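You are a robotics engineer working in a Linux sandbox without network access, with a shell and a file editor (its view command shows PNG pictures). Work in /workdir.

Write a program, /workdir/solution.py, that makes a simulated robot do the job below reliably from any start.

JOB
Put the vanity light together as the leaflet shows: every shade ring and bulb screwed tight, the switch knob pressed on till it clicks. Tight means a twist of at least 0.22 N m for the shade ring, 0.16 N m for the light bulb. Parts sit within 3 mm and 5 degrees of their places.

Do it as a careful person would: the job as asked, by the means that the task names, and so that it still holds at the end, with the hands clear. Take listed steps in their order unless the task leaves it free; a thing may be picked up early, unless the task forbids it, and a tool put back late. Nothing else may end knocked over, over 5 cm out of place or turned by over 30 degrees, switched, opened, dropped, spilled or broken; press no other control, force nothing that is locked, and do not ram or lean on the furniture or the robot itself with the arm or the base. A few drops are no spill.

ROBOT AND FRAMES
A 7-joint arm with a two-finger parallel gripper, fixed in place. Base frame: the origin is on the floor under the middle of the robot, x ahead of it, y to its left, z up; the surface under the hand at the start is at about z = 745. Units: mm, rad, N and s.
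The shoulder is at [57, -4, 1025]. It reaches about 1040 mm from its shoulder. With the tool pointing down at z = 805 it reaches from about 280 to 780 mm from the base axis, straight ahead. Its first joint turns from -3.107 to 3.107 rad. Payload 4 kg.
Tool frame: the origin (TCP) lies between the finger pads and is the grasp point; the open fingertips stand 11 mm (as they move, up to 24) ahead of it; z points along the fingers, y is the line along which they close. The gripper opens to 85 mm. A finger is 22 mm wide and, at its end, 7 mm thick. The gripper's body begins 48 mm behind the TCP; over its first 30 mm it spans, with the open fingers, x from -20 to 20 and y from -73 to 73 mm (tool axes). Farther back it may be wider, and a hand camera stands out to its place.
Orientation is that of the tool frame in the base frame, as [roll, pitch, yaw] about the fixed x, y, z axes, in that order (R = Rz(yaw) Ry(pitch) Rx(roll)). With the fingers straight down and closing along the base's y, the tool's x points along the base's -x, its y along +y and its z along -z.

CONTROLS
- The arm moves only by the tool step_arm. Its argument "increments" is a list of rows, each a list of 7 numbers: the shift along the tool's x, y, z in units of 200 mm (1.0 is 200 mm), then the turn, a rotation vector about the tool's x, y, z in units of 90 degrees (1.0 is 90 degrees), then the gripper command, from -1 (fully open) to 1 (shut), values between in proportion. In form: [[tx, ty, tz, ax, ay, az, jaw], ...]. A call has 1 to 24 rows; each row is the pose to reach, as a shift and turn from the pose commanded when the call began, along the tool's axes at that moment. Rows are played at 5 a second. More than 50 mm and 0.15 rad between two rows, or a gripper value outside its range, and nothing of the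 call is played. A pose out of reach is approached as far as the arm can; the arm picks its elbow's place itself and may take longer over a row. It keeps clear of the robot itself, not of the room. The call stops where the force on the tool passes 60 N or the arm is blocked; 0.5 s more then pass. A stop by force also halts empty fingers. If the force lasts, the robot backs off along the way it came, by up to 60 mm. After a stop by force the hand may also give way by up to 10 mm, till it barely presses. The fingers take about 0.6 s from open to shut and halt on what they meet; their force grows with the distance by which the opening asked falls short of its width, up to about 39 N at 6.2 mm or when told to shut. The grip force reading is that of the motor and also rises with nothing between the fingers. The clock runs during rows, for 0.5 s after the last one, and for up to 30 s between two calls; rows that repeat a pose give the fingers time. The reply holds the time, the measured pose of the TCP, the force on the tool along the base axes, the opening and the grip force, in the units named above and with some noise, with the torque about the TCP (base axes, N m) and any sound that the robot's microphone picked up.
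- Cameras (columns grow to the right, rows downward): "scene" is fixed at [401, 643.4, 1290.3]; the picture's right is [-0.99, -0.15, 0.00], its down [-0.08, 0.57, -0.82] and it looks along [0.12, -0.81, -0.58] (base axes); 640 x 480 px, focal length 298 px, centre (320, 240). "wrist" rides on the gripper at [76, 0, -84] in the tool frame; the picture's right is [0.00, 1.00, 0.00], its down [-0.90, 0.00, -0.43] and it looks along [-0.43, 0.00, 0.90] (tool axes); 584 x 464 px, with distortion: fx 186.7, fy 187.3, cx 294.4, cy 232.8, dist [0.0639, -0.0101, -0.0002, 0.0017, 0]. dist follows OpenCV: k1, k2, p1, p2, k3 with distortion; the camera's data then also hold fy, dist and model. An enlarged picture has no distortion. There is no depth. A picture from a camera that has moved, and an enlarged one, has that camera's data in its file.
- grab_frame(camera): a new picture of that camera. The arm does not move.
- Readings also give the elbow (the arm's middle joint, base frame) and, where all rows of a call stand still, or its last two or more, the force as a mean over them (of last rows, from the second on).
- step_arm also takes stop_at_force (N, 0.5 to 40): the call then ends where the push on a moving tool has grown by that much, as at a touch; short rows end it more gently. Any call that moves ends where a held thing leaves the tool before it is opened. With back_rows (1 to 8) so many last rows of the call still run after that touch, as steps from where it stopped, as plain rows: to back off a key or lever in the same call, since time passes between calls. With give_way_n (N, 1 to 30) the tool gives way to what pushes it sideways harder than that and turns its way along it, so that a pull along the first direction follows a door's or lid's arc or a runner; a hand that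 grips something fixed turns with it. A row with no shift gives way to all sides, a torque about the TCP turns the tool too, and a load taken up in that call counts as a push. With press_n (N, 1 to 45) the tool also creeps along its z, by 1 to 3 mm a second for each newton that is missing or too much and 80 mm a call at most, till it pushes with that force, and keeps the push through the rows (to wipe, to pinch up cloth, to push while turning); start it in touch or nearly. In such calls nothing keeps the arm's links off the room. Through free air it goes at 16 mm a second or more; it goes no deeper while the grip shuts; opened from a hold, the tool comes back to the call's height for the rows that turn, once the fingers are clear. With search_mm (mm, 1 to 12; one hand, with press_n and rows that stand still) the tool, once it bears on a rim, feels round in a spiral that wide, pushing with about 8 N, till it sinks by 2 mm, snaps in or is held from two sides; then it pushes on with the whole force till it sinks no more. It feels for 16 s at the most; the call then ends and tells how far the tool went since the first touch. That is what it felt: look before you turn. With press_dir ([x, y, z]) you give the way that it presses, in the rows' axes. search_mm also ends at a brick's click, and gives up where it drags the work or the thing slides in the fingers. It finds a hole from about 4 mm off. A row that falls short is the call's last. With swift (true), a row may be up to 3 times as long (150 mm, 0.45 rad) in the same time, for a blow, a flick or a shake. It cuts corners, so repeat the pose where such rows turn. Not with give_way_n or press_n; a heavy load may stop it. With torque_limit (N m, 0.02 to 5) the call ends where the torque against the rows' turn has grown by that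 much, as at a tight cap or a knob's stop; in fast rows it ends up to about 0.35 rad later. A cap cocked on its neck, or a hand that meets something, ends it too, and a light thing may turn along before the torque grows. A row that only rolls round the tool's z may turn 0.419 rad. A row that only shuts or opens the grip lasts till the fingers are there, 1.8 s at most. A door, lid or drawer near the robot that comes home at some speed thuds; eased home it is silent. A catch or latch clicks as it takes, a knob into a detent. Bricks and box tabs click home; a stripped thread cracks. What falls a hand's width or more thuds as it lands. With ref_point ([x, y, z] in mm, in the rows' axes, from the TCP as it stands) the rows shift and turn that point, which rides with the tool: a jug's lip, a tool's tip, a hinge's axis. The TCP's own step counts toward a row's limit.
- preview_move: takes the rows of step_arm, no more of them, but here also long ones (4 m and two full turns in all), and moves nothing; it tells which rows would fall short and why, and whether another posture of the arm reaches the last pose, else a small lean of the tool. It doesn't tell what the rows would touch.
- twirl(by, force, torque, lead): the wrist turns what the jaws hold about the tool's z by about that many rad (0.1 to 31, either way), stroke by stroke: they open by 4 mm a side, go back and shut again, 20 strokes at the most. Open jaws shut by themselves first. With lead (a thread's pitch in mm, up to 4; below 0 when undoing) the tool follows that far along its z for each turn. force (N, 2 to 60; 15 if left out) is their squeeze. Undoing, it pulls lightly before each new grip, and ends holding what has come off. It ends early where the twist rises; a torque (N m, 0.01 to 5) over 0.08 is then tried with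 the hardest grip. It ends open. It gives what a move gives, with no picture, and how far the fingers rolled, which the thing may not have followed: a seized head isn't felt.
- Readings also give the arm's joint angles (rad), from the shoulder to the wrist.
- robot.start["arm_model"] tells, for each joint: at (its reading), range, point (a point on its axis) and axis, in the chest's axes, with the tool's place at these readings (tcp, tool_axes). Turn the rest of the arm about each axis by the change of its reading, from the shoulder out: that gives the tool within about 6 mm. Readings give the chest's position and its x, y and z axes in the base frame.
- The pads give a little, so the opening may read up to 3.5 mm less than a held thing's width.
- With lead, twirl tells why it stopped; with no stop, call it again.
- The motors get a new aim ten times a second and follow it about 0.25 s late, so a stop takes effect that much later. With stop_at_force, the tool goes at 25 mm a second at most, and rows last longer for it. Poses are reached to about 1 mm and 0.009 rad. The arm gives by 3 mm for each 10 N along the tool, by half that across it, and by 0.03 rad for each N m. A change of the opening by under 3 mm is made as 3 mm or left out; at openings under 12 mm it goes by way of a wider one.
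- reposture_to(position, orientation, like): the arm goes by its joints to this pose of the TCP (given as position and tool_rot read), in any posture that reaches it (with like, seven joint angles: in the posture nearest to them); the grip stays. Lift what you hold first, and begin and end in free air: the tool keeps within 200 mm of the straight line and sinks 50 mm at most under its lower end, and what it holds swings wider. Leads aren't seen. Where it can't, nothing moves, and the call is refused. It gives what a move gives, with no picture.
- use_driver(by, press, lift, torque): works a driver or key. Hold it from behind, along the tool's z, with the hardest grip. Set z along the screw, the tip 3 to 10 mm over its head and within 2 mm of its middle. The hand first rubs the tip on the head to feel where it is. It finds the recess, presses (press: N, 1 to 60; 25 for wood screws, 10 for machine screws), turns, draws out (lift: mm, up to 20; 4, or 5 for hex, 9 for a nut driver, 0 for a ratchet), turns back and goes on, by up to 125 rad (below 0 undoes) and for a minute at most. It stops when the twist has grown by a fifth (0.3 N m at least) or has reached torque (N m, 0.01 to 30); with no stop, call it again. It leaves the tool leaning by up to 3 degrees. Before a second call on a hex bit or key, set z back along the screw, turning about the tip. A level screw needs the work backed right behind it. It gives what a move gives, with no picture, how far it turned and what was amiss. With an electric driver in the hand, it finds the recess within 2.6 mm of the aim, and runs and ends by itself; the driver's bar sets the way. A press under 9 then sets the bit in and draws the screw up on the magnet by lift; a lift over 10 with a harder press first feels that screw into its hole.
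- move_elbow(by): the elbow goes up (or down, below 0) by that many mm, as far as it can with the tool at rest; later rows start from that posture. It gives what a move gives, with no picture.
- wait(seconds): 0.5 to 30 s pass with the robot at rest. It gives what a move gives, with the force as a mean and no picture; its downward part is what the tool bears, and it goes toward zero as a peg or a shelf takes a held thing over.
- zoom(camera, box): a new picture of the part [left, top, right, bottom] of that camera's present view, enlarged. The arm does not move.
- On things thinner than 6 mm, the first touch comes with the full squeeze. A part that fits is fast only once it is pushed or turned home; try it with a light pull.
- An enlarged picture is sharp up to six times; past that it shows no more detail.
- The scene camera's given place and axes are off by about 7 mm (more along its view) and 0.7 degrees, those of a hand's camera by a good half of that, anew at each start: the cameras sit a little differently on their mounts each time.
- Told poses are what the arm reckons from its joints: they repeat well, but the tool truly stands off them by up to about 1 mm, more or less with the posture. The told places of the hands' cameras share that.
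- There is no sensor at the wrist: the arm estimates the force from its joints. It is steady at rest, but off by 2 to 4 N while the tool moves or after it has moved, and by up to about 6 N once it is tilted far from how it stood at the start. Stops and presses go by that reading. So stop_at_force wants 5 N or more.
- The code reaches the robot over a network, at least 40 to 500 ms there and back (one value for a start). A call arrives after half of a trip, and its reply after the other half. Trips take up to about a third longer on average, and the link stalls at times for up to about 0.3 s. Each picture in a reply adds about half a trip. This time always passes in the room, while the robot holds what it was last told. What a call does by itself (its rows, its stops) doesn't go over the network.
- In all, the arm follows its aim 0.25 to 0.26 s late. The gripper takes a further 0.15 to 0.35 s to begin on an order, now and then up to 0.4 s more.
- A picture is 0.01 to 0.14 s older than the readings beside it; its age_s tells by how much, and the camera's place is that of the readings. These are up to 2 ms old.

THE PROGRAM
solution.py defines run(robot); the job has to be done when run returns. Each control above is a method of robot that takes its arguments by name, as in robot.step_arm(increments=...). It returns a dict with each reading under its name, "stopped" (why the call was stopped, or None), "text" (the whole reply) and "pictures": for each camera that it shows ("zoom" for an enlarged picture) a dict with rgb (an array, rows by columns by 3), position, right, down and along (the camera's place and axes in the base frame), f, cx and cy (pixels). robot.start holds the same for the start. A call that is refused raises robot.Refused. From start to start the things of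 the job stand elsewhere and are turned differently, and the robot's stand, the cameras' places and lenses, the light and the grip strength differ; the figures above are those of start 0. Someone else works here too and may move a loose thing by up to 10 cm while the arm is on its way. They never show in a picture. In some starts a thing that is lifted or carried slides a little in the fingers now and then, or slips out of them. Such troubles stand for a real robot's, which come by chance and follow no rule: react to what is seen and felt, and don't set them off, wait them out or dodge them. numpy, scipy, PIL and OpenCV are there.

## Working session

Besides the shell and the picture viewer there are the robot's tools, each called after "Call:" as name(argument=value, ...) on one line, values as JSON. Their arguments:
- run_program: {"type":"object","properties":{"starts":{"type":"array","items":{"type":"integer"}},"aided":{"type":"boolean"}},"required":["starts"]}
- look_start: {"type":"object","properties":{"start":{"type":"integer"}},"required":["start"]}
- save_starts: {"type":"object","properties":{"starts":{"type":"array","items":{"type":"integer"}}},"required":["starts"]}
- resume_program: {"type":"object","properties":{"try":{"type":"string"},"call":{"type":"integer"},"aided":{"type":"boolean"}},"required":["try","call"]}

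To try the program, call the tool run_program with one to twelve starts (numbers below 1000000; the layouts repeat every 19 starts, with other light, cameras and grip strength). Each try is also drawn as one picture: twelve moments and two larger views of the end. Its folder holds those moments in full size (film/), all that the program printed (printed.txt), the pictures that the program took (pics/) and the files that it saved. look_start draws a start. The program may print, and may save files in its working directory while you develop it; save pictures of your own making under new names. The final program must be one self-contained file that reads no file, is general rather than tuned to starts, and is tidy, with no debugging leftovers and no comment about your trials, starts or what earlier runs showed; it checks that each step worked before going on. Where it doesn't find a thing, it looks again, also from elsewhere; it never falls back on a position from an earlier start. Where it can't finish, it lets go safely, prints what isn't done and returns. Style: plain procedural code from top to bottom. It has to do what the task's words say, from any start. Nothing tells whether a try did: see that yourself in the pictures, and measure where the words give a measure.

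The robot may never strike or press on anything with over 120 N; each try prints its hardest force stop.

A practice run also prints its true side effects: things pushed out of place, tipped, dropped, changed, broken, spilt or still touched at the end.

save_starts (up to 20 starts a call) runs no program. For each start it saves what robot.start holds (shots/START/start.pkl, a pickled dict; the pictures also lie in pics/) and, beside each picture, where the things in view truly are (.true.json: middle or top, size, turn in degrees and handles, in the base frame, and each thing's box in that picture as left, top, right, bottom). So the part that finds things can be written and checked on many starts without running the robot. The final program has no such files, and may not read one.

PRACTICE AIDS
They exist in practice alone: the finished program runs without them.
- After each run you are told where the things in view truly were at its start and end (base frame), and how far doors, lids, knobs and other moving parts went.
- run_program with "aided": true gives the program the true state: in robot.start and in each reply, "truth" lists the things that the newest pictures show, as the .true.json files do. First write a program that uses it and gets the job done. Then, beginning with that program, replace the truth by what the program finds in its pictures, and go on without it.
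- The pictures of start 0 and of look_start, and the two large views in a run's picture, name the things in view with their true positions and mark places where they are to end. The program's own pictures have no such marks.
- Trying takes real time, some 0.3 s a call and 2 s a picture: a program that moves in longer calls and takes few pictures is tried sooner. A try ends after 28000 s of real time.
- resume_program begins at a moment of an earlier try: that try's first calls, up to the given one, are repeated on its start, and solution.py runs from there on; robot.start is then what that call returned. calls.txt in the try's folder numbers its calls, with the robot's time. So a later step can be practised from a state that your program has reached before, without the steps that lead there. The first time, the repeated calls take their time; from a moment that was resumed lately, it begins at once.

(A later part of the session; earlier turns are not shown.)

```bash
cd /workdir; cat dev/p5.py
```

```text
# ---------------------------------------------------------------- looking round

def loose_parts(kind=None):
    return [part for part in job.parts
            if part.socket is None and not part.lost and part is not job.held and kind in (None, part.kind)]


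def survey():
    """Pictures of the whole table from high up; each survey takes them from other places than the last."""
    sideways, height = ((0, 385), (16, 340), (-16, 400))[job.surveys % 3]
    job.surveys += 1
    azimuths = radians(np.arange(-50, 83, 33) + sideways)
    if abs(polar(job.tool)[0] - azimuths[-1]) < abs(polar(job.tool)[0] - azimuths[0]):
        azimuths = azimuths[::-1]
    stations = [from_polar(azimuth, radius, job.table + height, 0, -lean)
                for azimuth in azimuths for radius, lean in ((380, 0.0), (480, 0.65))]
    job.opening = OPEN
    reposture(stations[0])
    pictures = []
    for station in stations:
        follow([station])
        pictures.append(take_picture([146, 20, 438, 252]))
    return pictures


def elsewhere(reach):
    """A level offset that changes with each trouble, so that a second look is taken from another place."""
    return reach * min(job.troubles, 1) * np.array([np.cos(2.4 * job.troubles), np.sin(2.4 * job.troubles), 0])


def overlook(place, points):
    """Take the hand high over a place, untwisted and with the elbow up, and picture these points."""
    place = shift(*elsewhere(40)) @ place
    azimuth, radius = polar(frame(place[:3, 3], DOWN[:3, :3]))[:2]
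    stand_off = np.clip(radius - 60, 380, 600)
    pose = from_polar(azimuth, stand_off, job.table + 270, 0, -np.clip((radius - stand_off - 30) / 330, 0, 0.8))
    job.opening = OPEN
    way = way_to(pose)
    if way is None:
        go_clear()
        reposture(shift(z=60) @ pose)
    follow(way or [pose])
    if abs(job.joints[2]) > 0.35:
        note(job.robot.move_elbow(by=200))
        follow([pose])
    return picture_of(points, 45)


def look_round(thing):
    """A picture from above of the table round a thing."""
    return overlook(thing.pose, circle(130, job.table + 20, 50)[:, :3] + thing.pose[:3, 3] * [1, 1, 0])


def sight_socket(index, picture, reach):
    """The socket's mouth in a close picture, or None."""
    seeds = scan('mouth', [socket_pose(index)], grid(reach, reach, 1.5), [picture], 1.5, 3, 2) + [socket_pose(index)]
    pose, score = max((fit('mouth', seed, [picture], LEVEL) for seed in seeds), key=lambda f: f[1])
    return pose if score > 0.5 else None


def sight_stem(picture, expected):
    found = scan('stem', [expected], grid(6, 6, 1), [picture], 1.0, 3, 2)
    return max((fit('stem', pose, [picture], (2, 2, 0.5, 0.001, 0.001, 0.001), reaches=(1.5, 0.8)) for pose in found),
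               key=lambda f: f[1], default=(expected, 0.0))


def study_bar(sightings):
    """Look closely at the sockets, to place bar and camera exactly and to tell the end with the stem."""
    nearest = min(range(3), key=lambda index: norm(socket_pose(index)[:2, 3] - job.shoulder[:2]))
    stations = [(index, 0.45, 0.0) for index in (0, 2)] + [(nearest, 0.0, twist) for twist in (-2.1, 0.0, 2.1)]
    ends, close = {}, []
    for index, lean, twist in stations:
        socket = socket_pose(index)
        azimuth, radius, height = polar(socket @ DOWN)[:3]
        travel(within_reach(from_polar(azimuth, radius, height, 0, -lean, twist) @ shift(-20, 0, -110)))
        picture = picture_of(placed(socket, surface('mouth')), 22)
        pose = sight_socket(index, picture, 24)
        if pose is not None:
            close.append(sighting(index, picture, pose))
        if lean:
            ends[index] = picture_of(placed(job.bar @ shift((index - 1) * STEM_ALONG, 0, STEM_TOP), surface('stem')), 20)
    if len(close) < 5:
        raise RuntimeError('the sockets cannot be made out')
    calibrate(sightings + close, 4.0)
    scores = {index: sight_stem(picture, job.bar @ shift((index - 1) * STEM_ALONG, 0, STEM_TOP))[1]
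              for index, picture in ends.items()}
    log('stem', scores, job.table, job.mount[:3, 3])
    if max(scores.values()) < 0.35:
        raise RuntimeError('the switch stem cannot be made out')
    if scores[0] > scores[2]:
        job.bar = job.bar @ turn(z=pi)


def take_stock(pictures):
    """Bring the places of the leaflet, the holder and the loose parts up to date."""
    leaflet = find_leaflet(pictures)
    job.leaflet = job.leaflet if leaflet is None else leaflet
    for thing in [job.holder] + loose_parts():
        thing.lost = thing.lost or not confirm(thing, pictures)
    for kind in ('holder', 'shade', 'ring', 'bulb', 'knob'):
        lost = sorted((thing for thing in job.parts + [job.holder] if thing.lost and thing.kind == kind),
                      key=lambda thing: not thing.fell)
        for thing, pose in zip(lost, search(lost[0], pictures, job.bar, (650, 400), len(lost)) if lost else []):
            thing.pose, thing.lost = pose, False
    points = obstacles()
    feet = points[points[:, 2] < job.table + 25, :2]
    job.table_top = ConvexHull(feet).equations
    job.area = ConvexHull(np.vstack([feet, job.shoulder[:2] + grid(250, 250, 250)[:, :2]])).equations
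    log('stock', [(thing.kind, None if thing.lost else thing.pose[:2, 3].round()) for thing in job.parts + [job.holder]])


def get_bearings():
    """Find the bar, learn where the camera sits, and find the other things."""
    pictures = survey()
    job.mount, job.table = frame(CAMERA_PLACE, CAMERA_AXES), TABLE_GUESS
    bar, sightings = find_bar(pictures)
    if bar is None:
        raise RuntimeError('the lamp bar cannot be found')
    job.bar = bar
    calibrate(sightings, 0.3)
    job.leaflet = find_leaflet(pictures)
    if job.leaflet is None and job.surveys < 3:
        raise RuntimeError('the leaflet cannot be found')
    study_bar(sightings)
    take_stock(pictures)
    job.oriented = True


def look_again():
    """Look over the whole table anew."""
    go_clear()
    pictures = survey()
    if not track_bar(pictures):
        bar = find_bar(pictures)[0]
        if bar is None:
            raise RuntimeError('the lamp bar cannot be found')
        move_bar(bar if angle_between(bar, job.bar) < pi / 2 else bar @ turn(z=pi))
        track_bar(pictures)
    take_stock(pictures)


def check_surroundings(picture):
    """Keep track of the loose things under the camera: someone may have moved one."""
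    for thing in [job.holder] * (not job.holder.lost) + loose_parts():
        in_sight = in_view(picture, project(picture, placed(thing.pose, surface(thing.kind)))).mean() > 0.95
        if in_sight and apart(thing.pose, camera(picture)) < 200 and not confirm(thing, [picture]):
            relocate(thing, [picture], 120)


def check_bar():
    """See from above that the bar is where it was."""
    picture = overlook(job.bar, placed(job.bar, rectangle(SOCKET_SPACING + 20, 40, SOCKET_TOP)))
    if not track_bar([picture]):
        look_again()


def check_part(part, trusted=True):
    """See from above that a loose part is where it was, or where it has got to."""
    picture = look_round(part)
    check_surroundings(picture)
    if not (trusted and confirm(part, [picture])) and not relocate(part, [picture], 130):
        part.lost = True
        raise RuntimeError(f'a {part.kind} is not where it was')


# ---------------------------------------------------------------- handling the parts

def hole_is_up(knob, picture):
    """Tell whether a standing knob shows its dark hole rather than its smooth dome."""
    pose = settle('knob', frame(knob.pose[:3, 3]) @ turn(x=pi), [picture])[0]
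    middle, face = (tone([picture], placed(pose, np.vstack([circle(r, -11, 1)[:, :3] for r in radii])), np.ones(3), 20)[0]
                    for radii in ((1.5, 2.5, 3.6), (6, 7)))
    return middle < 0.75 * face


def pick_up(part, goal, rise):
    """Take a part in a way that suits its goal. Gives the tool's pose planned for the goal, or None if there is no way."""
    about = PARTS[part.kind]
    for _ in range(4):
        set_fingers(about.opening)
        plan = choose_transfer(part, goal, rise)
        if plan is None:
            return None
        way, hold, shut, planned, place = plan
        log('plan', part.kind, 'pick', polar(planned), 'place', polar(place), 'hold', np.degrees(rotation_vector(hold @ DOWN)).round(), norm(hold[:3, 3]))
        follow(way)
        before = part.pose
        picture = picture_of(placed(part.pose, surface(part.kind)), 22)
        if part.kind == 'knob' and stance(before) == (UPRIGHT if hole_is_up(part, picture) else INVERTED):
            part.pose = before @ turn(x=pi)
            raise RuntimeError('the knob stands the other way up')
        if not confirm(part, [picture]):
            part.tried.append(hold)
            job.doubted.append(before)
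            check_part(part, sum(apart(before, other) < 25 for other in job.doubted) < 2)
            continue
        pick = min(spun(part.kind, part.pose, hold), key=lambda pose: angle_between(pose, planned))
        if distance(before, part.pose) < 3 and angle_between(pick, planned) < 0.1:
            break
    else:
        raise RuntimeError(f'the {part.kind} does not stay put')
    part.tried.append(hold)
    follow([pick @ shift(z=-60)], stride=10)
    if feel_way(pick @ shift(z=-30)) > 5 or feel_way(pick) > 2.5:
        raise RuntimeError(f'the fingers met something on their way to the {part.kind}')
    job.hold, job.taken_at = inv(job.tool) @ pick @ inv(shut), job.tool
    set_fingers(0.0)
    width = np.ptp(surface(part.kind)[:, 2]) if abs(hold[2, 1]) > 0.9 else about.width
    if abs(job.gap - width) > min(2.3, 0.5 * width):
        raise RuntimeError(f'the fingers did not close on the {part.kind} (gap {job.gap})')
    job.held, part.searches = part, 0
    follow([shift(z=25) @ job.tool], stride=8)
    return place


def fit_hold(kind, picture):
    """The held part's pose and how sure that is. It slides downward most readily, and a bulb also swivels."""
    expected, axes = picture.tool @ job.hold, picture.tool[:3, :3]
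    slides = grid(12, 14, 2)[:, [0, 2, 1]] @ axes.T

    def best_fit(seeds):
        if kind == 'bulb':
            seeds = [seed @ turn(*swivel) for seed in seeds for swivel in grid(1, 1, 1) * radians(5)]
        return max((fit(kind, pose, [picture], HOLD_SLACK[kind], axes) for pose in seeds), default=(expected, 0.0),
                   key=lambda f: f[1] - 0.04 * apart(f[0], expected) - 0.01 * distance(f[0], expected)
                   - min(angle_between(f[0], expected), 0.25))

    near = best_fit([shift(z=-slide) @ expected for slide in (0, 3, 6)] + scan(kind, [expected], slides, [picture], 2.0, 3, 3))
    if kind != 'bulb' or near[1] > 0.55:
        return near
    swung = [frame(expected[:3, 3], axes) @ turn(y=lean) @ DOWN for lean in radians(np.arange(-5, 101, 5))]
    return max(near, best_fit(scan(kind, swung, slides, [picture], 2.0, 3, 3)), key=lambda f: f[1])


def measure_hold():
    """See how the part now lies in the fingers."""
    kind = job.held.kind
    picture = picture_of(placed(job.tool @ job.hold, surface(kind)), 10)
    pose, score = fit_hold(kind, picture)
    log('hold', kind, score, (inv(picture.tool) @ pose - job.hold)[:3, 3], np.degrees(rotation_vector(inv(picture.tool) @ pose @ inv(job.hold))), dbg=(picture, kind, pose))
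    if score < 0.4:
        raise RuntimeError(f'the {kind} cannot be made out in the fingers')
    job.hold = inv(picture.tool) @ pose


def measure_place(kind, index):
    """Look at the socket or stem that comes next, and correct the bar's pose by it."""
    expected = stem_pose() if kind == 'knob' else socket_pose(index)
    picture = picture_of(placed(expected, surface('stem' if kind == 'knob' else 'mouth')), 14, load_in_hand())
    if kind == 'knob':
        pose, score = sight_stem(picture, expected)
        pose = pose if score > 0.3 else None
    else:
        pose = sight_socket(index, picture, 10)
    log('place', dbg=(picture, 'stem' if kind == 'knob' else 'mouth', expected)) if pose is None else None
    if pose is None:
        raise RuntimeError(f'the place for the {kind} cannot be made out')
    eye = camera(picture)[:3, 3]
    ray = pose[:3, 3] - eye
    change = eye + ray * (expected[2, 3] - eye[2]) / ray[2] - expected[:3, 3]
    log('place', kind, change, pose[2, 3] - expected[2, 3], dbg=(picture, 'stem' if kind == 'knob' else 'mouth', pose))
    move_bar(shift(*change) @ job.bar)


def take_aim(index, near):
    """Look at the held part and at its place on the lamp, from elsewhere if need be."""
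    kind = job.held.kind
    target, radius = (stem_pose(), 11) if kind == 'knob' else (socket_pose(index), 21)
    for retry in range(3):
        viewpoint(shift(*elsewhere(15 * retry)) @ near, target, radius)
        if attempt(measure_hold) and attempt(measure_place, kind, index):
            return
    raise RuntimeError(f'the {kind} cannot be aimed')


def placing_pose(goal, rise, planned):
    """The tool's pose that puts the held part at the goal, as like the planned one as may be."""
    poses = spun(job.held.kind, goal, inv(job.hold))
    biases = np.array([3 * angle_between(pose, planned) for pose in poses])
    best = best_poses(poses, rise, obstacles(), PARTS[job.held.kind].opening, 1, biases)
    if not best:
        raise RuntimeError(f'the {job.held.kind} cannot be placed as it is held')
    return best[0][1]


def withdraw():
    follow([job.tool @ shift(z=-30), within_reach(job.tool @ shift(z=-55))], stride=10)


def let_go():
    part, job.held = job.held, None
    part.pose = job.tool @ job.hold
    set_fingers(PARTS[part.kind].opening)
    withdraw()


def put_on(index, place):
    """Set the held part on its socket or stem. Where it catches on the rim, lift it and try beside."""
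    part, about = job.held, PARTS[job.held.kind]
    tries = np.vstack([np.zeros(3), circle(1.5, 0, 1)[:, :3], circle(3.0, 0, 1.5)[:, :3]])
    for count in (5, len(tries)):
        take_aim(index, shift(z=about.rise + 12) @ place)
        place = placing_pose(place_pose(part.kind, index, about.set_at), about.rise, place)
        travel(shift(z=about.rise) @ place)
        height = about.rise - 3
        for offset in tries[:count]:
            aim = shift(*offset) @ place
            follow([shift(z=height) @ aim], stride=10)
            feel_way(shift(z=-7) @ aim, about.push)
            height = job.tool[2, 3] - place[2, 3]
            log('put on', part.kind, job.tool[:3, 3] - place[:3, 3])
            if part.kind == 'ring' and height < -4.5:
                job.hold = job.hold @ turn(x=pi)
                follow([shift(z=about.rise) @ aim], stride=10)
                raise RuntimeError('the ring meets no thread, so it is upside down')
            if height < about.leeway:
                part.socket = index
                return let_go()
            height += 5
            follow([shift(z=5) @ job.tool], stride=10)
        follow([shift(z=about.rise) @ place], stride=10)
    raise RuntimeError(f'the {part.kind} does not go on')


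def lay_down(place):
    """Lower the held part till it rests, with the tool at about this pose, and let go."""
    travel(shift(z=25) @ place)
    feel_way(shift(z=-5) @ place, force=6)
    let_go()


def mounted_shades():
    return [('shade', place_pose('shade', index, PARTS['shade'].home)) for index in range(3)]


def free_places(part, shun):
    """Places on free table for laying a part down, roomy and near ones first, and none close to the shunned parts."""
    spots = placed(job.bar, grid(600, 380, 20))[:, :2]
    inside = -(spots @ job.table_top[:, :2].T + job.table_top[:, 2]).max(axis=1)
    spots, inside = spots[inside > 25], inside[inside > 25]
    points = obstacles([part], mounted_shades())[::3, :2]
    room = np.minimum([norm(points - spot, axis=1).min() for spot in spots], np.minimum(2 * inside, 130))
    merits = room - 0.12 * np.abs(norm(spots - job.shoulder[:2], axis=1) - 530) - 0.1 * norm(spots - part.pose[:2, 3], axis=1)
    for other in shun:
        merits[norm(spots - other.pose[:2, 3], axis=1) < 220] = -np.inf
    places = []
    while len(places) < 10 and np.isfinite(merits).any():
        places.append(spots[merits.argmax()])
        merits[norm(spots - places[-1], axis=1) < 50] = -np.inf
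    return places


def handy_poses(part, place, posture):
    """The poses on a place of the table that leave a part room; a lying one has its top end toward the robot's side."""
    azimuth = np.arctan2(*(place - job.shoulder[:2])[::-1])
    yaws = (pi + 0.7, pi - 0.7, pi + 1.4, pi - 1.4, pi) if posture == LYING else (0,)
    poses = [shift(*place) @ resting(part.kind, azimuth + yaw, posture) for yaw in yaws]
    others = KDTree(obstacles([part])[:, :2])
    return [pose for pose in poses if others.query(placed(pose, surface(part.kind))[:, :2])[0].min() > 10]


def ease(part, pose, goal):
    """The cost of taking a part from a pose to a goal, once the parts before it are on the lamp."""
    shaded = part.kind in ('ring', 'bulb')
    points = obstacles([part] + (loose_parts('shade') + loose_parts('knob')) * shaded, mounted_shades() * shaded)
    there = SimpleNamespace(kind=part.kind, pose=pose, tried=[])
    options = transfers(there, goal, PARTS[part.kind].rise, points, points)
    return options[0][0] if options else np.inf


def move_aside(part, shun=()):
    """Lay a part where it is easy to take, a toppled one a quarter turn nearer to upright. Tells whether there was a way."""
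    kind, now = part.kind, stance(part.pose)
    postures = [LYING] if kind == 'bulb' else [[UPRIGHT], [UPRIGHT, LYING, INVERTED], [LYING, INVERTED]][now]
    for posture, place in product(postures, free_places(part, shun)):
        toppled = kind != 'bulb' and posture != UPRIGHT
        onward = handy_poses(part, place, posture - 1) if toppled else [place_pose(kind, 1, PARTS[kind].set_at)]
        for goal in handy_poses(part, place, posture):
            if transfers(part, goal, 25) and any(ease(part, goal, further) < HARD + 6 * toppled for further in onward):
                tool = pick_up(part, goal, 25)
                if tool is not None:
                    log('move aside', part.kind, part.pose[:3, 3], goal[:3, 3], now, posture)
                    part.tried = []
                    lay_down(tool)
                    return True
    return False


def make_room(part):
    """Move a loose neighbour that hinders the hand away from a part."""
    def gap_to(other):
        return norm(placed(other.pose, surface(other.kind))[:, :2] - part.pose[:2, 3], axis=1).min() - 40 * (other.kind == 'shade')

    for other in sorted((other for other in loose_parts() if other is not part and gap_to(other) < 80), key=gap_to):
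        check_part(other)
        if move_aside(other, [part]):
            return
    raise RuntimeError(f'found no way to take the {part.kind}')


def boxed_in():
    """A ring or bulb that the shades would box in, or None."""
    for part in loose_parts('ring') + loose_parts('bulb'):
        lamp = place_pose(part.kind, 1, PARTS[part.kind].set_at)
        if part.moves < 4 and off_plate(placed(inv(job.bar), part.pose[:3, 3])) < 110 and ease(part, part.pose, lamp) > HARD:
            return part
    return None


def bring(kind):
    """Take a loose part of this kind and set it on a free place of the lamp, or else somewhere handier."""
    about = PARTS[kind]
    check_bar()
    choices = []
    for part in loose_parts(kind):
        index = min(set(range(about.count)) - set(on_lamp(kind)), key=lambda index: apart(part.pose, socket_pose(index)))
        options = transfers(part, place_pose(kind, index, about.set_at), about.rise)
        choices.append((options[0][0] if options else np.inf, part, index))
    if not choices:
        return
    cost, part, index = min(choices, key=lambda choice: min(choice[0], 2 * HARD) + choice[1].turns_taken)
    log('bring', kind, [(round(c[0], 1), c[1].pose[:2, 3].round(), c[2]) for c in choices])
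    part.turns_taken += 1
    check_part(part)
    toppled = kind != 'bulb' and stance(part.pose) != UPRIGHT
    direct = not toppled and (cost < HARD or kind == 'shade' or part.turns_taken % 2 == 0)
    place = pick_up(part, place_pose(kind, index, about.set_at), about.rise) if direct else None
    if place is not None:
        put_on(index, place)
    elif not move_aside(part):
        make_room(part)


# ---------------------------------------------------------------- finishing each part

def fit_seat(model, home, picture):
    """The pose of a part that sits at its home or somewhat higher, and how sure that is."""
    offsets = np.vstack([grid(4, 4, 2) + [0, 0, z] for z in range(-2, 22, 2)])
    yaws = np.arange(-6, 6) * pi / 36 if model == 'shade' else [0]
    seeds = scan(model, [home @ turn(z=yaw) for yaw in yaws], offsets, [picture], 2.0, 3, 4)
    seeds += [shift(z=height) @ home for height in range(0, 13, 3)]
    fits = [fit(model, pose, [picture], (0.7, 0.7, 4, 0.02, 0.02, 0.1)) for pose in seeds]
    return max(fits, key=lambda f: f[1] - 0.04 * apart(f[0], home))


def inspect(part, index):
    """Look for a part on this place of the lamp. Gives its pose there, in the frame of its home, or None."""
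    home = place_pose(part.kind, index, PARTS[part.kind].home)
    model = {'bulb': 'globe', 'ring': 'mounted ring'}.get(part.kind, part.kind)
    twist = np.clip(polar(job.tool)[5], -1.5, 1.5)
    near = pointing_down(placed(home, [0, 0, surface(part.kind)[:, 2].max() + 45]) + elsewhere(15), twist)
    viewpoint(near, home, 50 if part.kind == 'shade' else 28)
    picture = picture_of(placed(home, surface(model)), 18)
    pose, score = fit_seat(model, home, picture)
    log('inspect', part.kind, round(score, 2), (inv(home) @ pose)[:3, 3], np.degrees(rotation_vector(inv(home) @ pose)), dbg=(picture, model, pose))
    if score < SURE[model] or apart(pose, home) > 4 or not right_colour(model, pose, [picture]):
        return None
    part.pose = pose
    return inv(home) @ pose


def press_home():
    """Press the knob down with the shut fingertips till it clicks."""
    top = placed(place_pose('knob', 0, PARTS['knob'].set_at), [0, 0, 11 + fingertip(0)])
    twist = polar(job.tool)[5]
    travel(pointing_down(top + [0, 0, 25], twist))
    set_fingers(0.0)
    feel_way(pointing_down(top + [0, 0, 1], twist))
    for force in (20, 32, 45):
        if not job.clicked:
            play([job.tool] * 10, press_n=force, press_dir=(-job.tool[2, :3]).tolist())
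            log('press', force, job.tool[:3, 3] - top, job.clicked)
    follow([pointing_down(top + [0, 0, 30], twist)], stride=10)
    set_fingers(OPEN)
    if not job.clicked:
        raise RuntimeError('the knob did not click')


def square_up(part, error):
    """Turn a shade on its socket till its corners lie along the bar."""
    about = PARTS['shade']
    set_fingers(about.opening)
    poses = [pose for cost, hold, _ in holds('shade') if cost < 0.6 for pose in spun('shade', part.pose, hold)]
    for _, pick in best_poses(poses, 0, obstacles(), about.opening, 1):
        travel(backed_off(pick), [pick])
        if feel_way(pick @ shift(z=-30)) < 5 and feel_way(pick) < 2.5:
            set_fingers(0.0)
            follow([part.pose @ turn(z=-error) @ inv(part.pose) @ job.tool], stride=4)
            set_fingers(about.opening)
        withdraw()


def screw_tight(part):
    """Turn a ring or bulb down its thread till the twist is there, and try that twist once more."""
    about = PARTS[part.kind]
    grip = part.pose[:3, 3] + [0, 0, about.turn_at]
    set_fingers(about.opening + 6)
    twist = np.clip(polar(job.tool)[5], -1.5, 1.5)
    travel(pointing_down(grip + [0, 0, 50], twist))
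    if feel_way(pointing_down(grip + [0, 0, 25], twist)) > 4 or feel_way(pointing_down(grip, twist)) > 2.5:
        raise RuntimeError(f'the fingers met something on their way to the {part.kind}')
    tight = False
    for _ in range(6):
        reply = note(job.robot.twirl(by=14, force=20, torque=about.torque, lead=about.pitch))
        part.screwed += reply['fingers rolled']
        log('twirl', reply['fingers rolled'], reply['stopped'], job.tool[:3, 3] - grip, job.gap)
        tight = 'torque asked' in str(reply['stopped']) and reply['fingers rolled'] < 0.4
        if tight:
            break
    if tight and part.screwed < (THREAD_TURNS - 1) * 2 * pi:
        note(job.robot.twirl(by=-part.screwed - 2, force=20, lead=-about.pitch))
        tight, part.screwed = False, 0.0
    set_fingers(about.opening + 10)
    follow([pointing_down(job.tool[:3, 3] + [0, 0, rise], polar(job.tool)[5]) for rise in (25, 50)], stride=10)
    if not tight:
        raise RuntimeError(f'the {part.kind} does not run down its thread to a tight seat')


def finish(part):
    """Make a part that was set on the lamp fast, and see that it is home."""
    seat = inspect(part, part.socket)
    if seat is None:
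        check_bar()
        seat = inspect(part, part.socket)
    if seat is None:
        if not (part.screwed or part.kind == 'knob' and job.clicked):
            part.socket, part.lost, part.fell = None, True, True
        raise RuntimeError(f'the {part.kind} did not stay on the lamp')
    if part.kind == 'knob':
        press_home()
    elif part.kind != 'shade':
        screw_tight(part)
    elif abs(heading(seat)) > radians(2.5):
        square_up(part, heading(seat))
    else:
        part.done = seat[2, 3] < 3
    if not part.done:
        seat = inspect(part, part.socket)
        part.done = seat is not None and abs(seat[2, 3]) < 4.5 and (part.kind != 'shade' or abs(heading(seat)) < radians(3.5))
    if not part.done:
        raise RuntimeError(f'the {part.kind} is not home')


# ---------------------------------------------------------------- the job

def retrieve(part):
    """Find a part that fell or went astray: on a place of the lamp, near where it was, or anywhere."""
    part.searches += 1
    if part.fell and part.searches == 1:
        for index in set(range(PARTS[part.kind].count)) - set(on_lamp(part.kind)):
            if apart(part.pose, place_pose(part.kind, index, 0)) < 30 and inspect(part, index) is not None:
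                part.socket, part.lost = index, False
                return
        if relocate(part, [look_round(part)], 160):
            return
    look_again()


def get_hand_free():
    """After a trouble: put a held part back where it came from, or draw the empty hand out."""
    if job.held is not None:
        lay_down(job.taken_at)
    elif job.tool[2, 3] < job.table + 160:
        set_fingers(min(max(job.opening, job.gap + 10, 20), OPEN))
        withdraw()


def next_step():
    """Take the next step toward the finished lamp, in the leaflet's order."""
    kind = next(part.kind for part in job.parts if not part.done)
    waiting = [part for part in job.parts if part.socket is not None and not part.done]
    lost = [part for part in job.parts if part.lost and (part.searches < 2 or part.kind == kind and not loose_parts(kind))]
    if not job.oriented:
        return get_bearings()
    if waiting:
        return finish(waiting[0])
    if lost:
        return retrieve(lost[0])
    part = boxed_in() if kind == 'shade' else None
    if part is None:
        return bring(kind)
    part.moves += 1
    check_part(part)
    if not move_aside(part):
        make_room(part)


def attempt(action, *arguments):
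    """Tell whether an action went through."""
    try:
        action(*arguments)
        return True
    except (RuntimeError, job.robot.Refused) as trouble:
        print(f'Trouble: {trouble}.')
        job.troubles += 1
        return False


def let_go_here():
    """Lower a held part straight down onto whatever is there, and let go."""
    while job.held is not None and job.tool[2, 3] > job.table and feel_way(shift(z=-40) @ job.tool, force=6) < 5:
        pass
    if job.held is not None:
        let_go()


def new_thing(kind):
    return SimpleNamespace(kind=kind, pose=None, lost=True, fell=False, socket=None, done=False,
                           tried=[], turns_taken=0, moves=0, searches=0, screwed=0.0)


def run(robot):
    start = robot.start
    vars(job).update(robot=robot, held=None, hold=None, opening=OPEN, clicked=False, oriented=False,
                     surveys=0, troubles=0, doubted=[], bar=None, leaflet=None, holder=new_thing('holder'), table=TABLE_GUESS,
                     parts=[new_thing(kind) for kind, about in PARTS.items() for _ in range(about.count)],
                     mount=frame(CAMERA_PLACE, CAMERA_AXES),
                     shoulder=np.add(start['chest position'], [*start['arm_model']['point'][0][:2], 0]))
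    note(start)
    idle_steps = 0
    while not all(part.done for part in job.parts) and idle_steps < 20 and max(part.searches for part in job.parts) < 5:
        done = sum(part.done for part in job.parts)
        if not attempt(next_step):
            attempt(get_hand_free) or attempt(get_hand_free) or attempt(let_go_here)
        idle_steps = idle_steps + 1 if done == sum(part.done for part in job.parts) else 0
        if job.held is not None:
            break
    if job.oriented:
        attempt(go_clear)
    undone = [part.kind for part in job.parts if not part.done]
    print('Not done: ' + ', '.join(undone) + '.' if undone else 'The vanity light is assembled.')
```

```bash
cd /workdir; cat dev/p2.py dev/p3.py
```

```text
# ---------------------------------------------------------------- seeing

def as_picture(shot, tool_position, gap, load=None):
    axes = np.column_stack([shot['right'], shot['down'], shot['along']])
    smooth = cv2.GaussianBlur(np.sqrt(shot['rgb'].astype(np.float32) / 255), (0, 0), 0.9)
    picture = SimpleNamespace(smooth=smooth, f=shot['f'], centre=np.array([shot['cx'], shot['cy']]), maps={},
                              tool=frame(tool_position, Rotation.from_matrix(axes @ CAMERA_AXES.T).as_matrix()),
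                              clear=np.zeros(smooth.shape[:2], np.uint8))
    picture.clear[3:-3, 3:-3] = 1
    hide_hand(picture, gap, load)
    return picture


def take_picture(box, load=None):
    reply = job.robot.zoom(camera='wrist', box=box)
    return as_picture(reply['pictures']['zoom'], job.tool[:3, 3], job.gap, load)


def picture_of(points, margin, load=None):
    """A picture from the hand's camera, enlarged to show these points and a margin round them."""
    lens = job.robot.start['pictures']['wrist']
    size = np.array(lens['rgb'].shape[1::-1])
    seen = placed(inv(job.tool @ job.mount), points)
    rays = seen[:, :2] / np.maximum(seen[:, 2:], 20)
    pixels = rays * (1 + lens['dist'][0] * np.minimum((rays ** 2).sum(axis=1, keepdims=True), 2)) * lens['f']
    low, high = pixels.min(axis=0), pixels.max(axis=0)
    span = size * np.clip(((high - low + 2 * margin * lens['f'] / max(seen[:, 2].mean(), 20)) / size).max(), 1 / 6, 1)
    corner = np.clip((low + high - span) / 2 + [lens['cx'], lens['cy']], 0, size - span)
    return take_picture([int(round(v)) for v in (*corner, *(corner + span))], load)


def camera(picture):
    return picture.tool @ job.mount


def project(picture, points):
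    seen = placed(inv(camera(picture)), points)
    return picture.centre + picture.f * seen[..., :2] / np.maximum(seen[..., 2:], 1.0)


def hide(picture, points):
    """Leave the part of the picture that these points span out of all matching."""
    hull = cv2.convexHull(np.clip(project(picture, points), -9000, 9000).astype(np.int32))
    cv2.fillConvexPoly(picture.clear, hull, 0)
    cv2.polylines(picture.clear, [hull], True, 0, 7)


def hide_hand(picture, gap, load):
    for box in corners(hand_boxes(round(gap))[[0, 1, 2, 4, 5, 6, 13]]):
        hide(picture, placed(picture.tool, box))
    if load is not None:
        hide(picture, placed(picture.tool @ load[1], hiding_points(load[0])))


def pixel_size(picture, pose):
    return norm(pose[:3, 3] - camera(picture)[:3, 3]) / picture.f


def in_view(picture, pixels):
    height, width = picture.clear.shape
    columns, rows = np.clip(pixels[..., 0], 0, width - 1), np.clip(pixels[..., 1], 0, height - 1)
    return picture.clear[rows.astype(int), columns.astype(int)] > 0


def sample(picture, pixels):
    pixels = pixels.astype(np.float32)
    return cv2.remap(picture.smooth, pixels[..., 0], pixels[..., 1], cv2.INTER_LINEAR,
                     borderMode=cv2.BORDER_REPLICATE)


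def edge_pixels(picture, pose, edges):
    """Where the edges fall in the picture, and their normals there."""
    pixels = project(picture, placed(pose, edges[:, :3]))
    along = unit(project(picture, placed(pose, edges[:, :3] + 0.1 * edges[:, 3:])) - pixels)
    return pixels, np.column_stack([-along[:, 1], along[:, 0]])


def edge_maps(picture, shrink, slack):
    """For each of eight directions, how clearly (0 to 255) an edge runs so within slack pixels."""
    if (shrink, slack) not in picture.maps:
        image = cv2.resize(picture.smooth, None, fx=1 / shrink, fy=1 / shrink, interpolation=cv2.INTER_AREA)
        dx, dy = cv2.Sobel(image, -1, 1, 0) / 8, cv2.Sobel(image, -1, 0, 1) / 8
        across = [norm(dx * np.cos(a) + dy * np.sin(a), axis=2) for a in np.arange(8) * pi / 8]
        near = cv2.getStructuringElement(cv2.MORPH_ELLIPSE, (2 * slack + 1,) * 2)
        maps = []
        for index in range(8):
            strength = np.maximum(across[index] - 1.5 * across[(index + 4) % 8] - 0.003, 0)
            maps.append(cv2.GaussianBlur(cv2.dilate(strength / (strength + 0.012), near), (3, 3), 0.7))
        picture.maps[shrink, slack] = (255 * np.array(maps)).astype(np.uint8)
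    return picture.maps[shrink, slack]


def match(kind, pose, offsets, pictures, step):
    """How well (0 to 1) the thing's outline lies on edges, for the pose moved by each offset."""
    total, count = np.zeros(len(offsets)), np.zeros(len(offsets))
    middle = shift(*offsets.mean(axis=0)) @ pose
    for picture in pictures:
        view = camera(picture)
        spread = placed(inv(view), pose[:3, 3] + offsets)
        if kind != 'leaflet' and not in_view(picture, project(picture, pose[:3, 3] + offsets[::7])).any():
            continue
        edges = outline(kind, middle, view[:3, 3], max(3.5, 1.2 * step))
        normals = edge_pixels(picture, middle, edges)[1]
        directions = np.round(np.arctan2(normals[:, 1], normals[:, 0]) * 8 / pi).astype(int) % 8
        size = pixel_size(picture, middle)
        shrink = max(1, int(0.5 * step / size))
        maps = edge_maps(picture, shrink, round(0.4 * step / size / shrink))
        seen = (spread[:, None] + edges[:, :3] @ pose[:3, :3].T @ view[:3, :3]).astype(np.float32)
        pixels = seen[..., :2] * (picture.f / np.maximum(seen[..., 2:], 1)) + (picture.centre + 0.5).astype(np.float32)
        visible = in_view(picture, pixels)
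        cells = np.where(visible[..., None], pixels / shrink, 0).astype(np.int32)
        rows, columns = np.minimum(cells[..., 1], maps.shape[1] - 1), np.minimum(cells[..., 0], maps.shape[2] - 1)
        total += (maps[directions, rows, columns] * visible).mean(axis=1) / 255
        count += visible.mean(axis=1)
    return total / np.maximum(count + 0.05, 0.4)


def scan(kind, poses, offsets, pictures, step, keep=1, spread=20.0):
    """The best matching poses, out of the given ones moved by the offsets, lying spread apart."""
    if len(offsets) == 0:
        return []
    tiles = np.unique((offsets - offsets.min(axis=0)) // 130, axis=0, return_inverse=True)[1].ravel()
    scores = np.zeros((len(poses), len(offsets)))
    for tile, (index, pose) in product(range(tiles.max() + 1), enumerate(poses)):
        scores[index, tiles == tile] = match(kind, pose, offsets[tiles == tile], pictures, step)
    which, best, found = scores.argmax(axis=0), scores.max(axis=0), []
    while len(found) < keep and best.max() > 0.15:
        top = best.argmax()
        found.append(shift(*offsets[top]) @ poses[which[top]])
        best[norm(offsets - offsets[top], axis=1) < spread] = 0
    return found


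def nearest_edges(picture, kind, pose, reach):
    """Pair the outline's points with the edges that the picture shows within reach of them."""
    size = pixel_size(picture, pose)
    edges = outline(kind, pose, camera(picture)[:3, 3], max(1.5, 2 * size))
    pixels, normals = edge_pixels(picture, pose, edges)
    shown = in_view(picture, pixels)
    span = max(1.5, reach / size)
    steps = np.arange(-np.ceil(span) - 1.5, np.ceil(span) + 2, 0.5)
    rays = np.clip(pixels[:, None] + normals[:, None] * steps[None, :, None], -99, 9999)
    stride = max(1.0, KNURL.get(kind, 0) / 3 / size)
    sideways = normals[:, None, ::-1] * [-stride, stride]
    left, middle, right = (sample(picture, rays + k * sideways) for k in (-1, 0, 1))
    colours = (left + middle + right) / 3
    across = norm(colours[:, 4:] - colours[:, :-4], axis=2) / 2
    lengthwise = norm(right - left, axis=2)[:, 3:-3] / (2 * stride)
    before, peak, after = across[:, :-2], across[:, 1:-1], across[:, 2:]
    good = (peak >= before) & (peak > after) & (peak > 0.005) & (peak > 1.7 * lengthwise)
    merit = good * peak / (peak + 0.02) * np.exp(-(steps[3:-3] / span) ** 2)
    pick = np.arange(len(edges)), merit.argmax(axis=1)
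    fine = 0.25 * (before[pick] - after[pick]) / np.minimum(before[pick] - 2 * peak[pick] + after[pick], -1e-9)
    found = pixels + normals * (steps[3:-3][pick[1]] + np.clip(fine, -0.5, 0.5))[:, None]
    real = good[pick] & shown
    return SimpleNamespace(picture=picture, points=edges[real, :3], found=found[real], normals=normals[real],
                           grain=max(1.0, (0.4 if kind in KNURL else 0.25) / size), shown=shown.sum(), whole=len(edges))


def fit(kind, pose, pictures, slack, axes=np.eye(3), reaches=(3.0, 1.5, 0.8)):
    """Pull the outline onto the edges. slack: how far it may shift along and turn about the axes.

    Gives the pose and the share of its outline that then lies on edges.
    """
    slack, change = np.array(slack, float), np.zeros(6)

    def moved(change):
        step = change * slack
        return shift(*axes @ step[:3]) @ turned_about(pose, turn(*axes @ step[3:]))

    def misses(change):
        now = moved(change)
        return np.concatenate([((project(p.picture, placed(now, p.points)) - p.found) * p.normals).sum(axis=1) / p.grain
                               for p in pairs])

    for reach in reaches:
        pairs = [nearest_edges(picture, kind, moved(change), reach) for picture in pictures]
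        pairs = [p for p in pairs if p.shown > 0.2 * p.whole]
        if sum(len(p.points) for p in pairs) < 10:
            return pose, 0.0
        pictures = [p.picture for p in pairs]
        width = max(0.6, reach / 3 / max(0.25, min(pixel_size(picture, pose) for picture in pictures)))
        for _ in range(3):
            miss = misses(change)
            slopes = np.column_stack([misses(change + nudge) - miss for nudge in np.eye(6) * 0.01]) / 0.01
            weighted = slopes.T / (width ** 2 + miss ** 2) / 4
            change -= np.linalg.solve(weighted @ slopes + np.eye(6), weighted @ miss + change)
    expected = max(sum(p.shown for p in pairs), 0.6 * pairs[0].whole)
    return moved(change), np.sum(np.abs(misses(change)) < 1.0) / expected


def tone(pictures, points, mix, percentile=50):
    """The level of a mix of the colours at these points of the room, for each picture (nan where few are in view)."""
    levels = []
    for picture in pictures:
        pixels = project(picture, points)
        pixels = pixels[in_view(picture, pixels)]
        enough = len(pixels) > len(points) / 2
        levels.append(np.percentile(sample(picture, pixels[None]) @ mix, percentile) if enough else np.nan)
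    return np.array(levels)


# ---------------------------------------------------------------- finding the things

UPRIGHT, LYING, INVERTED = 0, 1, 2
FLAT = (5, 5, 0.01, 0.001, 0.001, 0.1)
LEVEL = (4, 4, 4, 0.001, 0.001, 0.001)
HOLD_SLACK = {'knob': (0.3, 0.4, 3, 0.005, 0.005, 0.005), 'shade': (3, 0.5, 3, 0.01, 0.06, 0.01),
              'ring': (3, 0.5, 3, 0.01, 0.06, 0.01), 'bulb': (3, 0.5, 3, 0.03, 0.06, 0.03)}
SCAN_STEP = {'knob': 3.0, 'ring': 3.0, 'bulb': 3.0, 'shade': 6.0, 'holder': 8.0}
SURE = {'knob': 0.62, 'ring': 0.6, 'mounted ring': 0.62, 'bulb': 0.62, 'globe': 0.6, 'shade': 0.45, 'holder': 0.55}
FOOTPRINT = {'knob': 18, 'ring': 28, 'bulb': 28, 'shade': 55, 'holder': 60}


def socket_pose(index):
    return job.bar @ shift((index - 1) * SOCKET_SPACING, 0, SOCKET_TOP)


def stem_pose():
    return job.bar @ shift(STEM_ALONG, 0, STEM_TOP)


def place_pose(kind, index, height):
    """The pose of a part on its socket or stem, with its origin at this height over the table."""
    return job.bar @ shift(STEM_ALONG if kind == 'knob' else (index - 1) * SOCKET_SPACING, 0, height)


def on_lamp(kind):
    """The numbers of the places that hold a part of this kind."""
    return [part.socket for part in job.parts if part.kind == kind and part.socket is not None]


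def move_bar(pose):
    for part in job.parts:
        if part.socket is not None:
            part.pose = pose @ inv(job.bar) @ part.pose
    job.bar = pose


def sighting(index, picture, pose):
    """A socket's number, the tool's pose, and the socket's place in the camera's own frame."""
    return index, picture.tool, placed(inv(camera(picture)), pose[:3, 3])


def find_bar(pictures):
    """Find three evenly spaced sockets, or the bulbs in them. Gives the bar's pose and the sightings."""
    marks = [('socket', SOCKET_TOP)] + ([('globe', PARTS['bulb'].home)] if on_lamp('bulb') else [])
    seen = []
    for picture, (kind, height) in product(pictures, marks):
        level, spots = shift(z=job.table + height), grid(650, 650, 3.0)
        spots = spots[norm(spots, axis=1) < 650] + camera(picture)[:3, 3] * [1, 1, 0]
        for margin in rectangle(22, 22, 0):
            spots = spots[in_view(picture, project(picture, placed(level, spots + margin)))]
        for pose in scan(kind, [level], spots, [picture], 3.0, keep=6, spread=35):
            pose, score = fit(kind, pose, [picture], FLAT)
            if score > 0.45:
                seen.append((picture, pose, score))
    best, bar, sightings = 0.0, None, []
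    for (_, first, _), (_, last, _) in combinations(seen, 2):
        along = last[:3, 3] - first[:3, 3]
        if abs(norm(along) - 2 * SOCKET_SPACING) > 20:
            continue
        pose = shift(*first[:2, 3] + along[:2] / 2, job.table) @ turn(z=np.arctan2(along[1], along[0]))
        groups = [[s for s in seen if apart(s[1], pose @ shift(k * SOCKET_SPACING)) < 18] for k in (-1, 0, 1)]
        merit = np.prod([sum(s[2] ** 2 for s in group) for group in groups])
        if merit > best:
            best, bar = merit, pose
            sightings = [sighting(index, *s[:2]) for index, group in enumerate(groups) for s in group]
    return bar, sightings


def track_bar(pictures):
    """Correct the bar's pose by its sockets, or the bulbs in them. Tells whether it is about where it was."""
    seen = {}
    for index in range(3):
        kind, expected = 'mouth', socket_pose(index)
        if index in on_lamp('bulb'):
            kind, expected = 'globe', place_pose('bulb', index, PARTS['bulb'].home)
        for pose in scan(kind, [expected], grid(20, 20, 2), pictures, 2.0):
            pose, score = fit(kind, pose, pictures, FLAT)
            if score > 0.5:
                seen[index] = pose[:2, 3]
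    log('track', sorted(seen))
    if len(seen) < 2:
        return False
    along, middle = np.polyfit((np.array(list(seen)) - 1) * SOCKET_SPACING, list(seen.values()), 1)
    pose = shift(*middle, job.table) @ turn(z=np.arctan2(along[1], along[0]))
    log('   bar', pose[:2, 3] - job.bar[:2, 3], np.degrees(heading(inv(job.bar) @ pose)), norm(along) * 100)
    if abs(norm(along) - 1) > 0.025:
        return False
    move_bar(pose)
    return True


def calibrate(sightings, slack):
    """Work out from sightings of the sockets where the camera sits (about slack from its told place), and the bar."""
    told, bar = frame(CAMERA_PLACE, CAMERA_AXES), shift(z=TABLE_GUESS - job.bar[2, 3]) @ job.bar

    def misses(change):
        job.mount = told @ shift(*change[:3]) @ turn(*change[3:6] / 500)
        job.bar = bar @ shift(*change[6:9]) @ turn(z=change[9] / 300)
        errors = []
        for index, tool, point in sightings:
            expected = placed(inv(tool @ job.mount), socket_pose(index)[:3, 3])
            errors.extend((expected * point[2] / expected[2] - point)[:2] / (0.15 + point[2] / 2000))
            errors.append((expected[2] - point[2]) * (point[2] < 280))
        return np.r_[change[:3] / slack, change[3:6] / 4, change[8] / 2, 2 * np.arcsinh(np.array(errors) / 2)]

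    misses(least_squares(misses, np.zeros(10), loss='soft_l1', f_scale=2).x)
    job.table = job.bar[2, 3]


def support(points):
    """Height over the table of what lies under these points: the bar's plate, the holder or the table."""
    heights = PLATE_TOP * (off_plate(placed(inv(job.bar), points)) < 0)
    if not job.holder.lost:
        heights = heights + HOLDER_TOP * (np.abs(placed(inv(job.holder.pose), points)[..., :2]) < (105, 30)).all(axis=-1)
    return heights


def resting(kind, yaw, posture=UPRIGHT, lean=0.0):
    """A thing at rest on the table's origin, leaning on something by that angle. An upright bulb is sunk as in the holder."""
    pose = turn(z=yaw) @ turn(y=posture * (radians(78) if kind == 'bulb' else pi / 2) + lean)
    lowest = placed(pose, surface(kind))[:, 2].min() if kind in PROFILES else 0
    return shift(z=job.table - lowest - HOLDER_DEPTH * (kind == 'bulb' and posture == UPRIGHT)) @ pose


def stance(pose):
    return UPRIGHT if pose[2, 2] > 0.7 else INVERTED if pose[2, 2] < -0.7 else LYING


def leaning(kind, pose):
    """The angle by which a thing is propped up from the way it would rest on flat ground."""
    angle = np.arccos(np.clip(pose[2, 2], -1, 1)) - np.arccos(resting(kind, 0, stance(pose))[2, 2])
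    return angle if abs(angle) > 0.2 and kind in PROFILES else 0.0


def at_rest(kind, pose):
    """The resting pose that is nearest to this one."""
    lean = leaning(kind, pose)
    yaw = np.arctan2(pose[1, 2], pose[0, 2]) if stance(pose) == LYING or lean else heading(pose)
    return shift(*pose[:2, 3], support(pose[:3, 3]) * (kind != 'holder' and not lean)) @ resting(kind, yaw, stance(pose), lean)


def resting_poses(kind, posture=UPRIGHT):
    """The different ways in which a thing can rest on the table's origin."""
    yaws = {'shade': range(0, 60, 10), 'holder': range(0, 180, 9)}.get(kind, [0])
    if posture == LYING:
        yaws = {'bulb': range(0, 360, 10), 'ring': range(0, 180, 15), 'knob': range(0, 360, 15)}[kind]
    return [resting(kind, yaw, posture) for yaw in radians(yaws)]


def leaning_poses(kind):
    """The ways in which a thing can rest on the table's origin when it is propped up on an edge."""
    leans = (15, 27, 39) if kind == 'bulb' else (-70, -53, -36, -19)
    return [resting(kind, yaw, LYING, lean) for yaw in radians(range(0, 360, 15)) for lean in radians(leans)]


def right_colour(kind, pose, pictures):
    """The knob is darker than what lies round it, a globe is brighter, a toppled ring is yellower than the table."""
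    grey, yellow = np.ones(3), np.array([1.0, 0.0, -1.0])
    if kind in ('knob', 'bulb'):
        radius = 12 if kind == 'knob' else GLOBE
        ratios = (tone(pictures, pose[:3, 3] + circle(radius * 0.4, radius * 0.4, 2)[:, :3], grey)
                  / tone(pictures, pose[:3, 3] + circle(radius * 1.7, 0, 4)[:, :3], grey))
        margins = 0.86 - ratios if kind == 'knob' else ratios - 1.015
    elif kind == 'ring' and tilt(pose) > 0.2 and support(pose[:3, 3]) == 0:
        margins = (tone(pictures, placed(pose, surface(kind)), yellow, 70)
                   - np.maximum(tone(pictures, pose[:3, 3] + circle(42, 0, 4)[:, :3], yellow, 50), 0) - 0.04)
    else:
        return True
    return np.isfinite(margins).any() and np.nanmedian(margins) > 0


def settle(kind, pose, pictures):
    """Fit a thing that rests about here. Gives its pose and how sure that is (0 to 1)."""
    pose = at_rest(kind, pose)
    if kind == 'bulb' and stance(pose) == UPRIGHT:
        pose, score = fit('globe', pose, pictures, (4, 4, 1, 0.001, 0.001, 0.001))
    else:
        rise, pitch = (1.5, 0.1) if leaning(kind, pose) else (0.3, 0.03 if kind == 'bulb' else 0.001)
        pose, score = fit(kind, pose, pictures, (5, 5, rise, 0.001, pitch, 0.1), turn(z=heading(pose))[:3, :3], (5, 3, 1.5, 0.8))
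    return pose, score * right_colour(kind, pose, pictures)


def open_spots(thing, middle, reach):
    """Places within reach (in the bar's axes) of middle where a thing may rest: flat ones with their heights, and by an edge."""
    spots = placed(frame(middle[:3, 3] * [1, 1, 0], job.bar[:3, :3]), grid(*reach, SCAN_STEP[thing.kind]))
    if job.leaflet is not None:
        behind, across, _ = placed(inv(job.leaflet), spots).T
        spots = spots[(behind < 5) | (np.abs(across) > 210)]
    for other in job.parts:
        if other is not thing and not other.lost and thing.kind != 'holder':
            spots = spots[norm(spots[:, :2] - other.pose[:2, 3], axis=1) > FOOTPRINT[other.kind]]
    if thing.kind == 'holder':
        return spots, spots[:0]
    margin = 0.5 * FOOTPRINT[thing.kind]
    on_table = support(spots[:, None] + circle(margin, 0, margin)[:, :3]).max(axis=1) == 0
    on_plate = (off_plate(placed(inv(job.bar), spots)) < -margin) & thing.fell
    by_edge = (support(spots) == 0) & (support(spots[:, None] + circle(2.2 * margin, 0, margin)[:, :3]).max(axis=1) > 0)
    return np.vstack([spots[on_table], spots[on_plate] + [0, 0, PLATE_TOP]]), spots[by_edge]


def candidates(thing, pictures, middle, reach, count):
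    """Rough poses at which the pictures show something like this thing."""
    kind, step = thing.kind, SCAN_STEP[thing.kind]
    spots, by_edge = open_spots(thing, middle, reach)
    if kind == 'bulb':
        lying = resting_poses(kind, LYING) + leaning_poses(kind) * (thing.searches > 0)
        globes = scan('globe', lying[:1], spots, pictures, step, count + 6, 30)
        poses = [pose for globe in globes
                 for pose in scan(kind, lying, grid(2, 2, 2) + globe[:3, 3] - lying[0][:3, 3], pictures, 2.0)]
        holes = [] if job.holder.lost else [job.holder.pose @ shift(x) for x in (-75, 0, 75)]
        taken = [other.pose for other in job.parts if other is not thing and not other.lost]
        return poses + [pose for hole in holes if apart(hole, middle) < max(reach) and all(apart(hole, t) > 20 for t in taken)
                        for pose in scan('globe', [at_rest(kind, hole)], grid(6, 6, 2), pictures, 2.0)]
    poses = scan(kind, resting_poses(kind), spots, pictures, step, count + 3, 30)
    if thing.fell and kind != 'shade':
        poses += scan(kind, resting_poses(kind, LYING), spots, pictures, step, count + 3, 30)
    if thing.fell and kind == 'ring':
        poses += scan(kind, leaning_poses(kind), by_edge, pictures, step, count + 3, 30)
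    return poses


def search(thing, pictures, middle, reach, count=1):
    """Up to count poses, best first, of things like this one that are not yet accounted for."""
    def doubt(pose):
        return 0.3 * sum(apart(pose, other) < 25 for other in job.doubted) + 0.05 * (leaning(kind, pose) != 0)

    kind, found = thing.kind, []
    fits = [settle(kind, pose, pictures) for pose in candidates(thing, pictures, middle, reach, count)]
    for pose, score in sorted(fits, key=lambda f: doubt(f[0]) - f[1]):
        log('   candidate', kind, round(score, 2), pose[:3, 3].round(), round(tilt(pose), 1)) if score > 0.35 and count == 1 else None
        if score > SURE[kind] and all(apart(pose, other) > 1.5 * FOOTPRINT[kind] for other in found):
            found.append(pose)
    return found[:count]


def confirm(thing, pictures):
    """Tell whether a loose thing is still where it was, and correct its pose if so."""
    pose, score = settle(thing.kind, thing.pose, pictures)
    log('confirm', thing.kind, round(score, 2), pose[:3, 3] - thing.pose[:3, 3], at=(thing.kind, pose))
    if score > SURE[thing.kind]:
        thing.pose = pose
    return score > SURE[thing.kind]


def relocate(thing, pictures, reach):
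    """Find a loose thing within reach of where it was last. Tells whether it is there."""
    for pose in search(thing, pictures, thing.pose, (reach, reach)):
        log('relocate', thing.kind, pose[:3, 3] - thing.pose[:3, 3], at=(thing.kind, pose))
        other_end = thing.kind == 'ring' and pose[:3, 2] @ thing.pose[:3, 2] < 0
        thing.pose, thing.lost = pose @ turn(x=pi * other_end), False
        return True
    return False


def find_leaflet(pictures):
    """The leaflet stands behind the bar. Its pose: the middle of its lower edge, x toward its back."""
    behind = job.bar @ turn(z=np.sign(placed(inv(job.bar), job.shoulder)[1]) * -pi / 2)
    poses = [frame((0, 0, job.table), (behind @ turn(z=yaw))[:3, :3]) for yaw in radians(np.arange(-24, 25, 2))]
    spots = placed(behind, grid(120, 240, 8.0) + [190, 0, 0]) * [1, 1, 0]
    fits = [fit('leaflet', pose, pictures, FLAT, reaches=(8, 5, 3))
            for pose in scan('leaflet', poses, spots, pictures, 8.0, 3, 15)]
    pose, score = max(fits, key=lambda f: f[1], default=(None, 0))
    return pose if score > 0.3 else None
```

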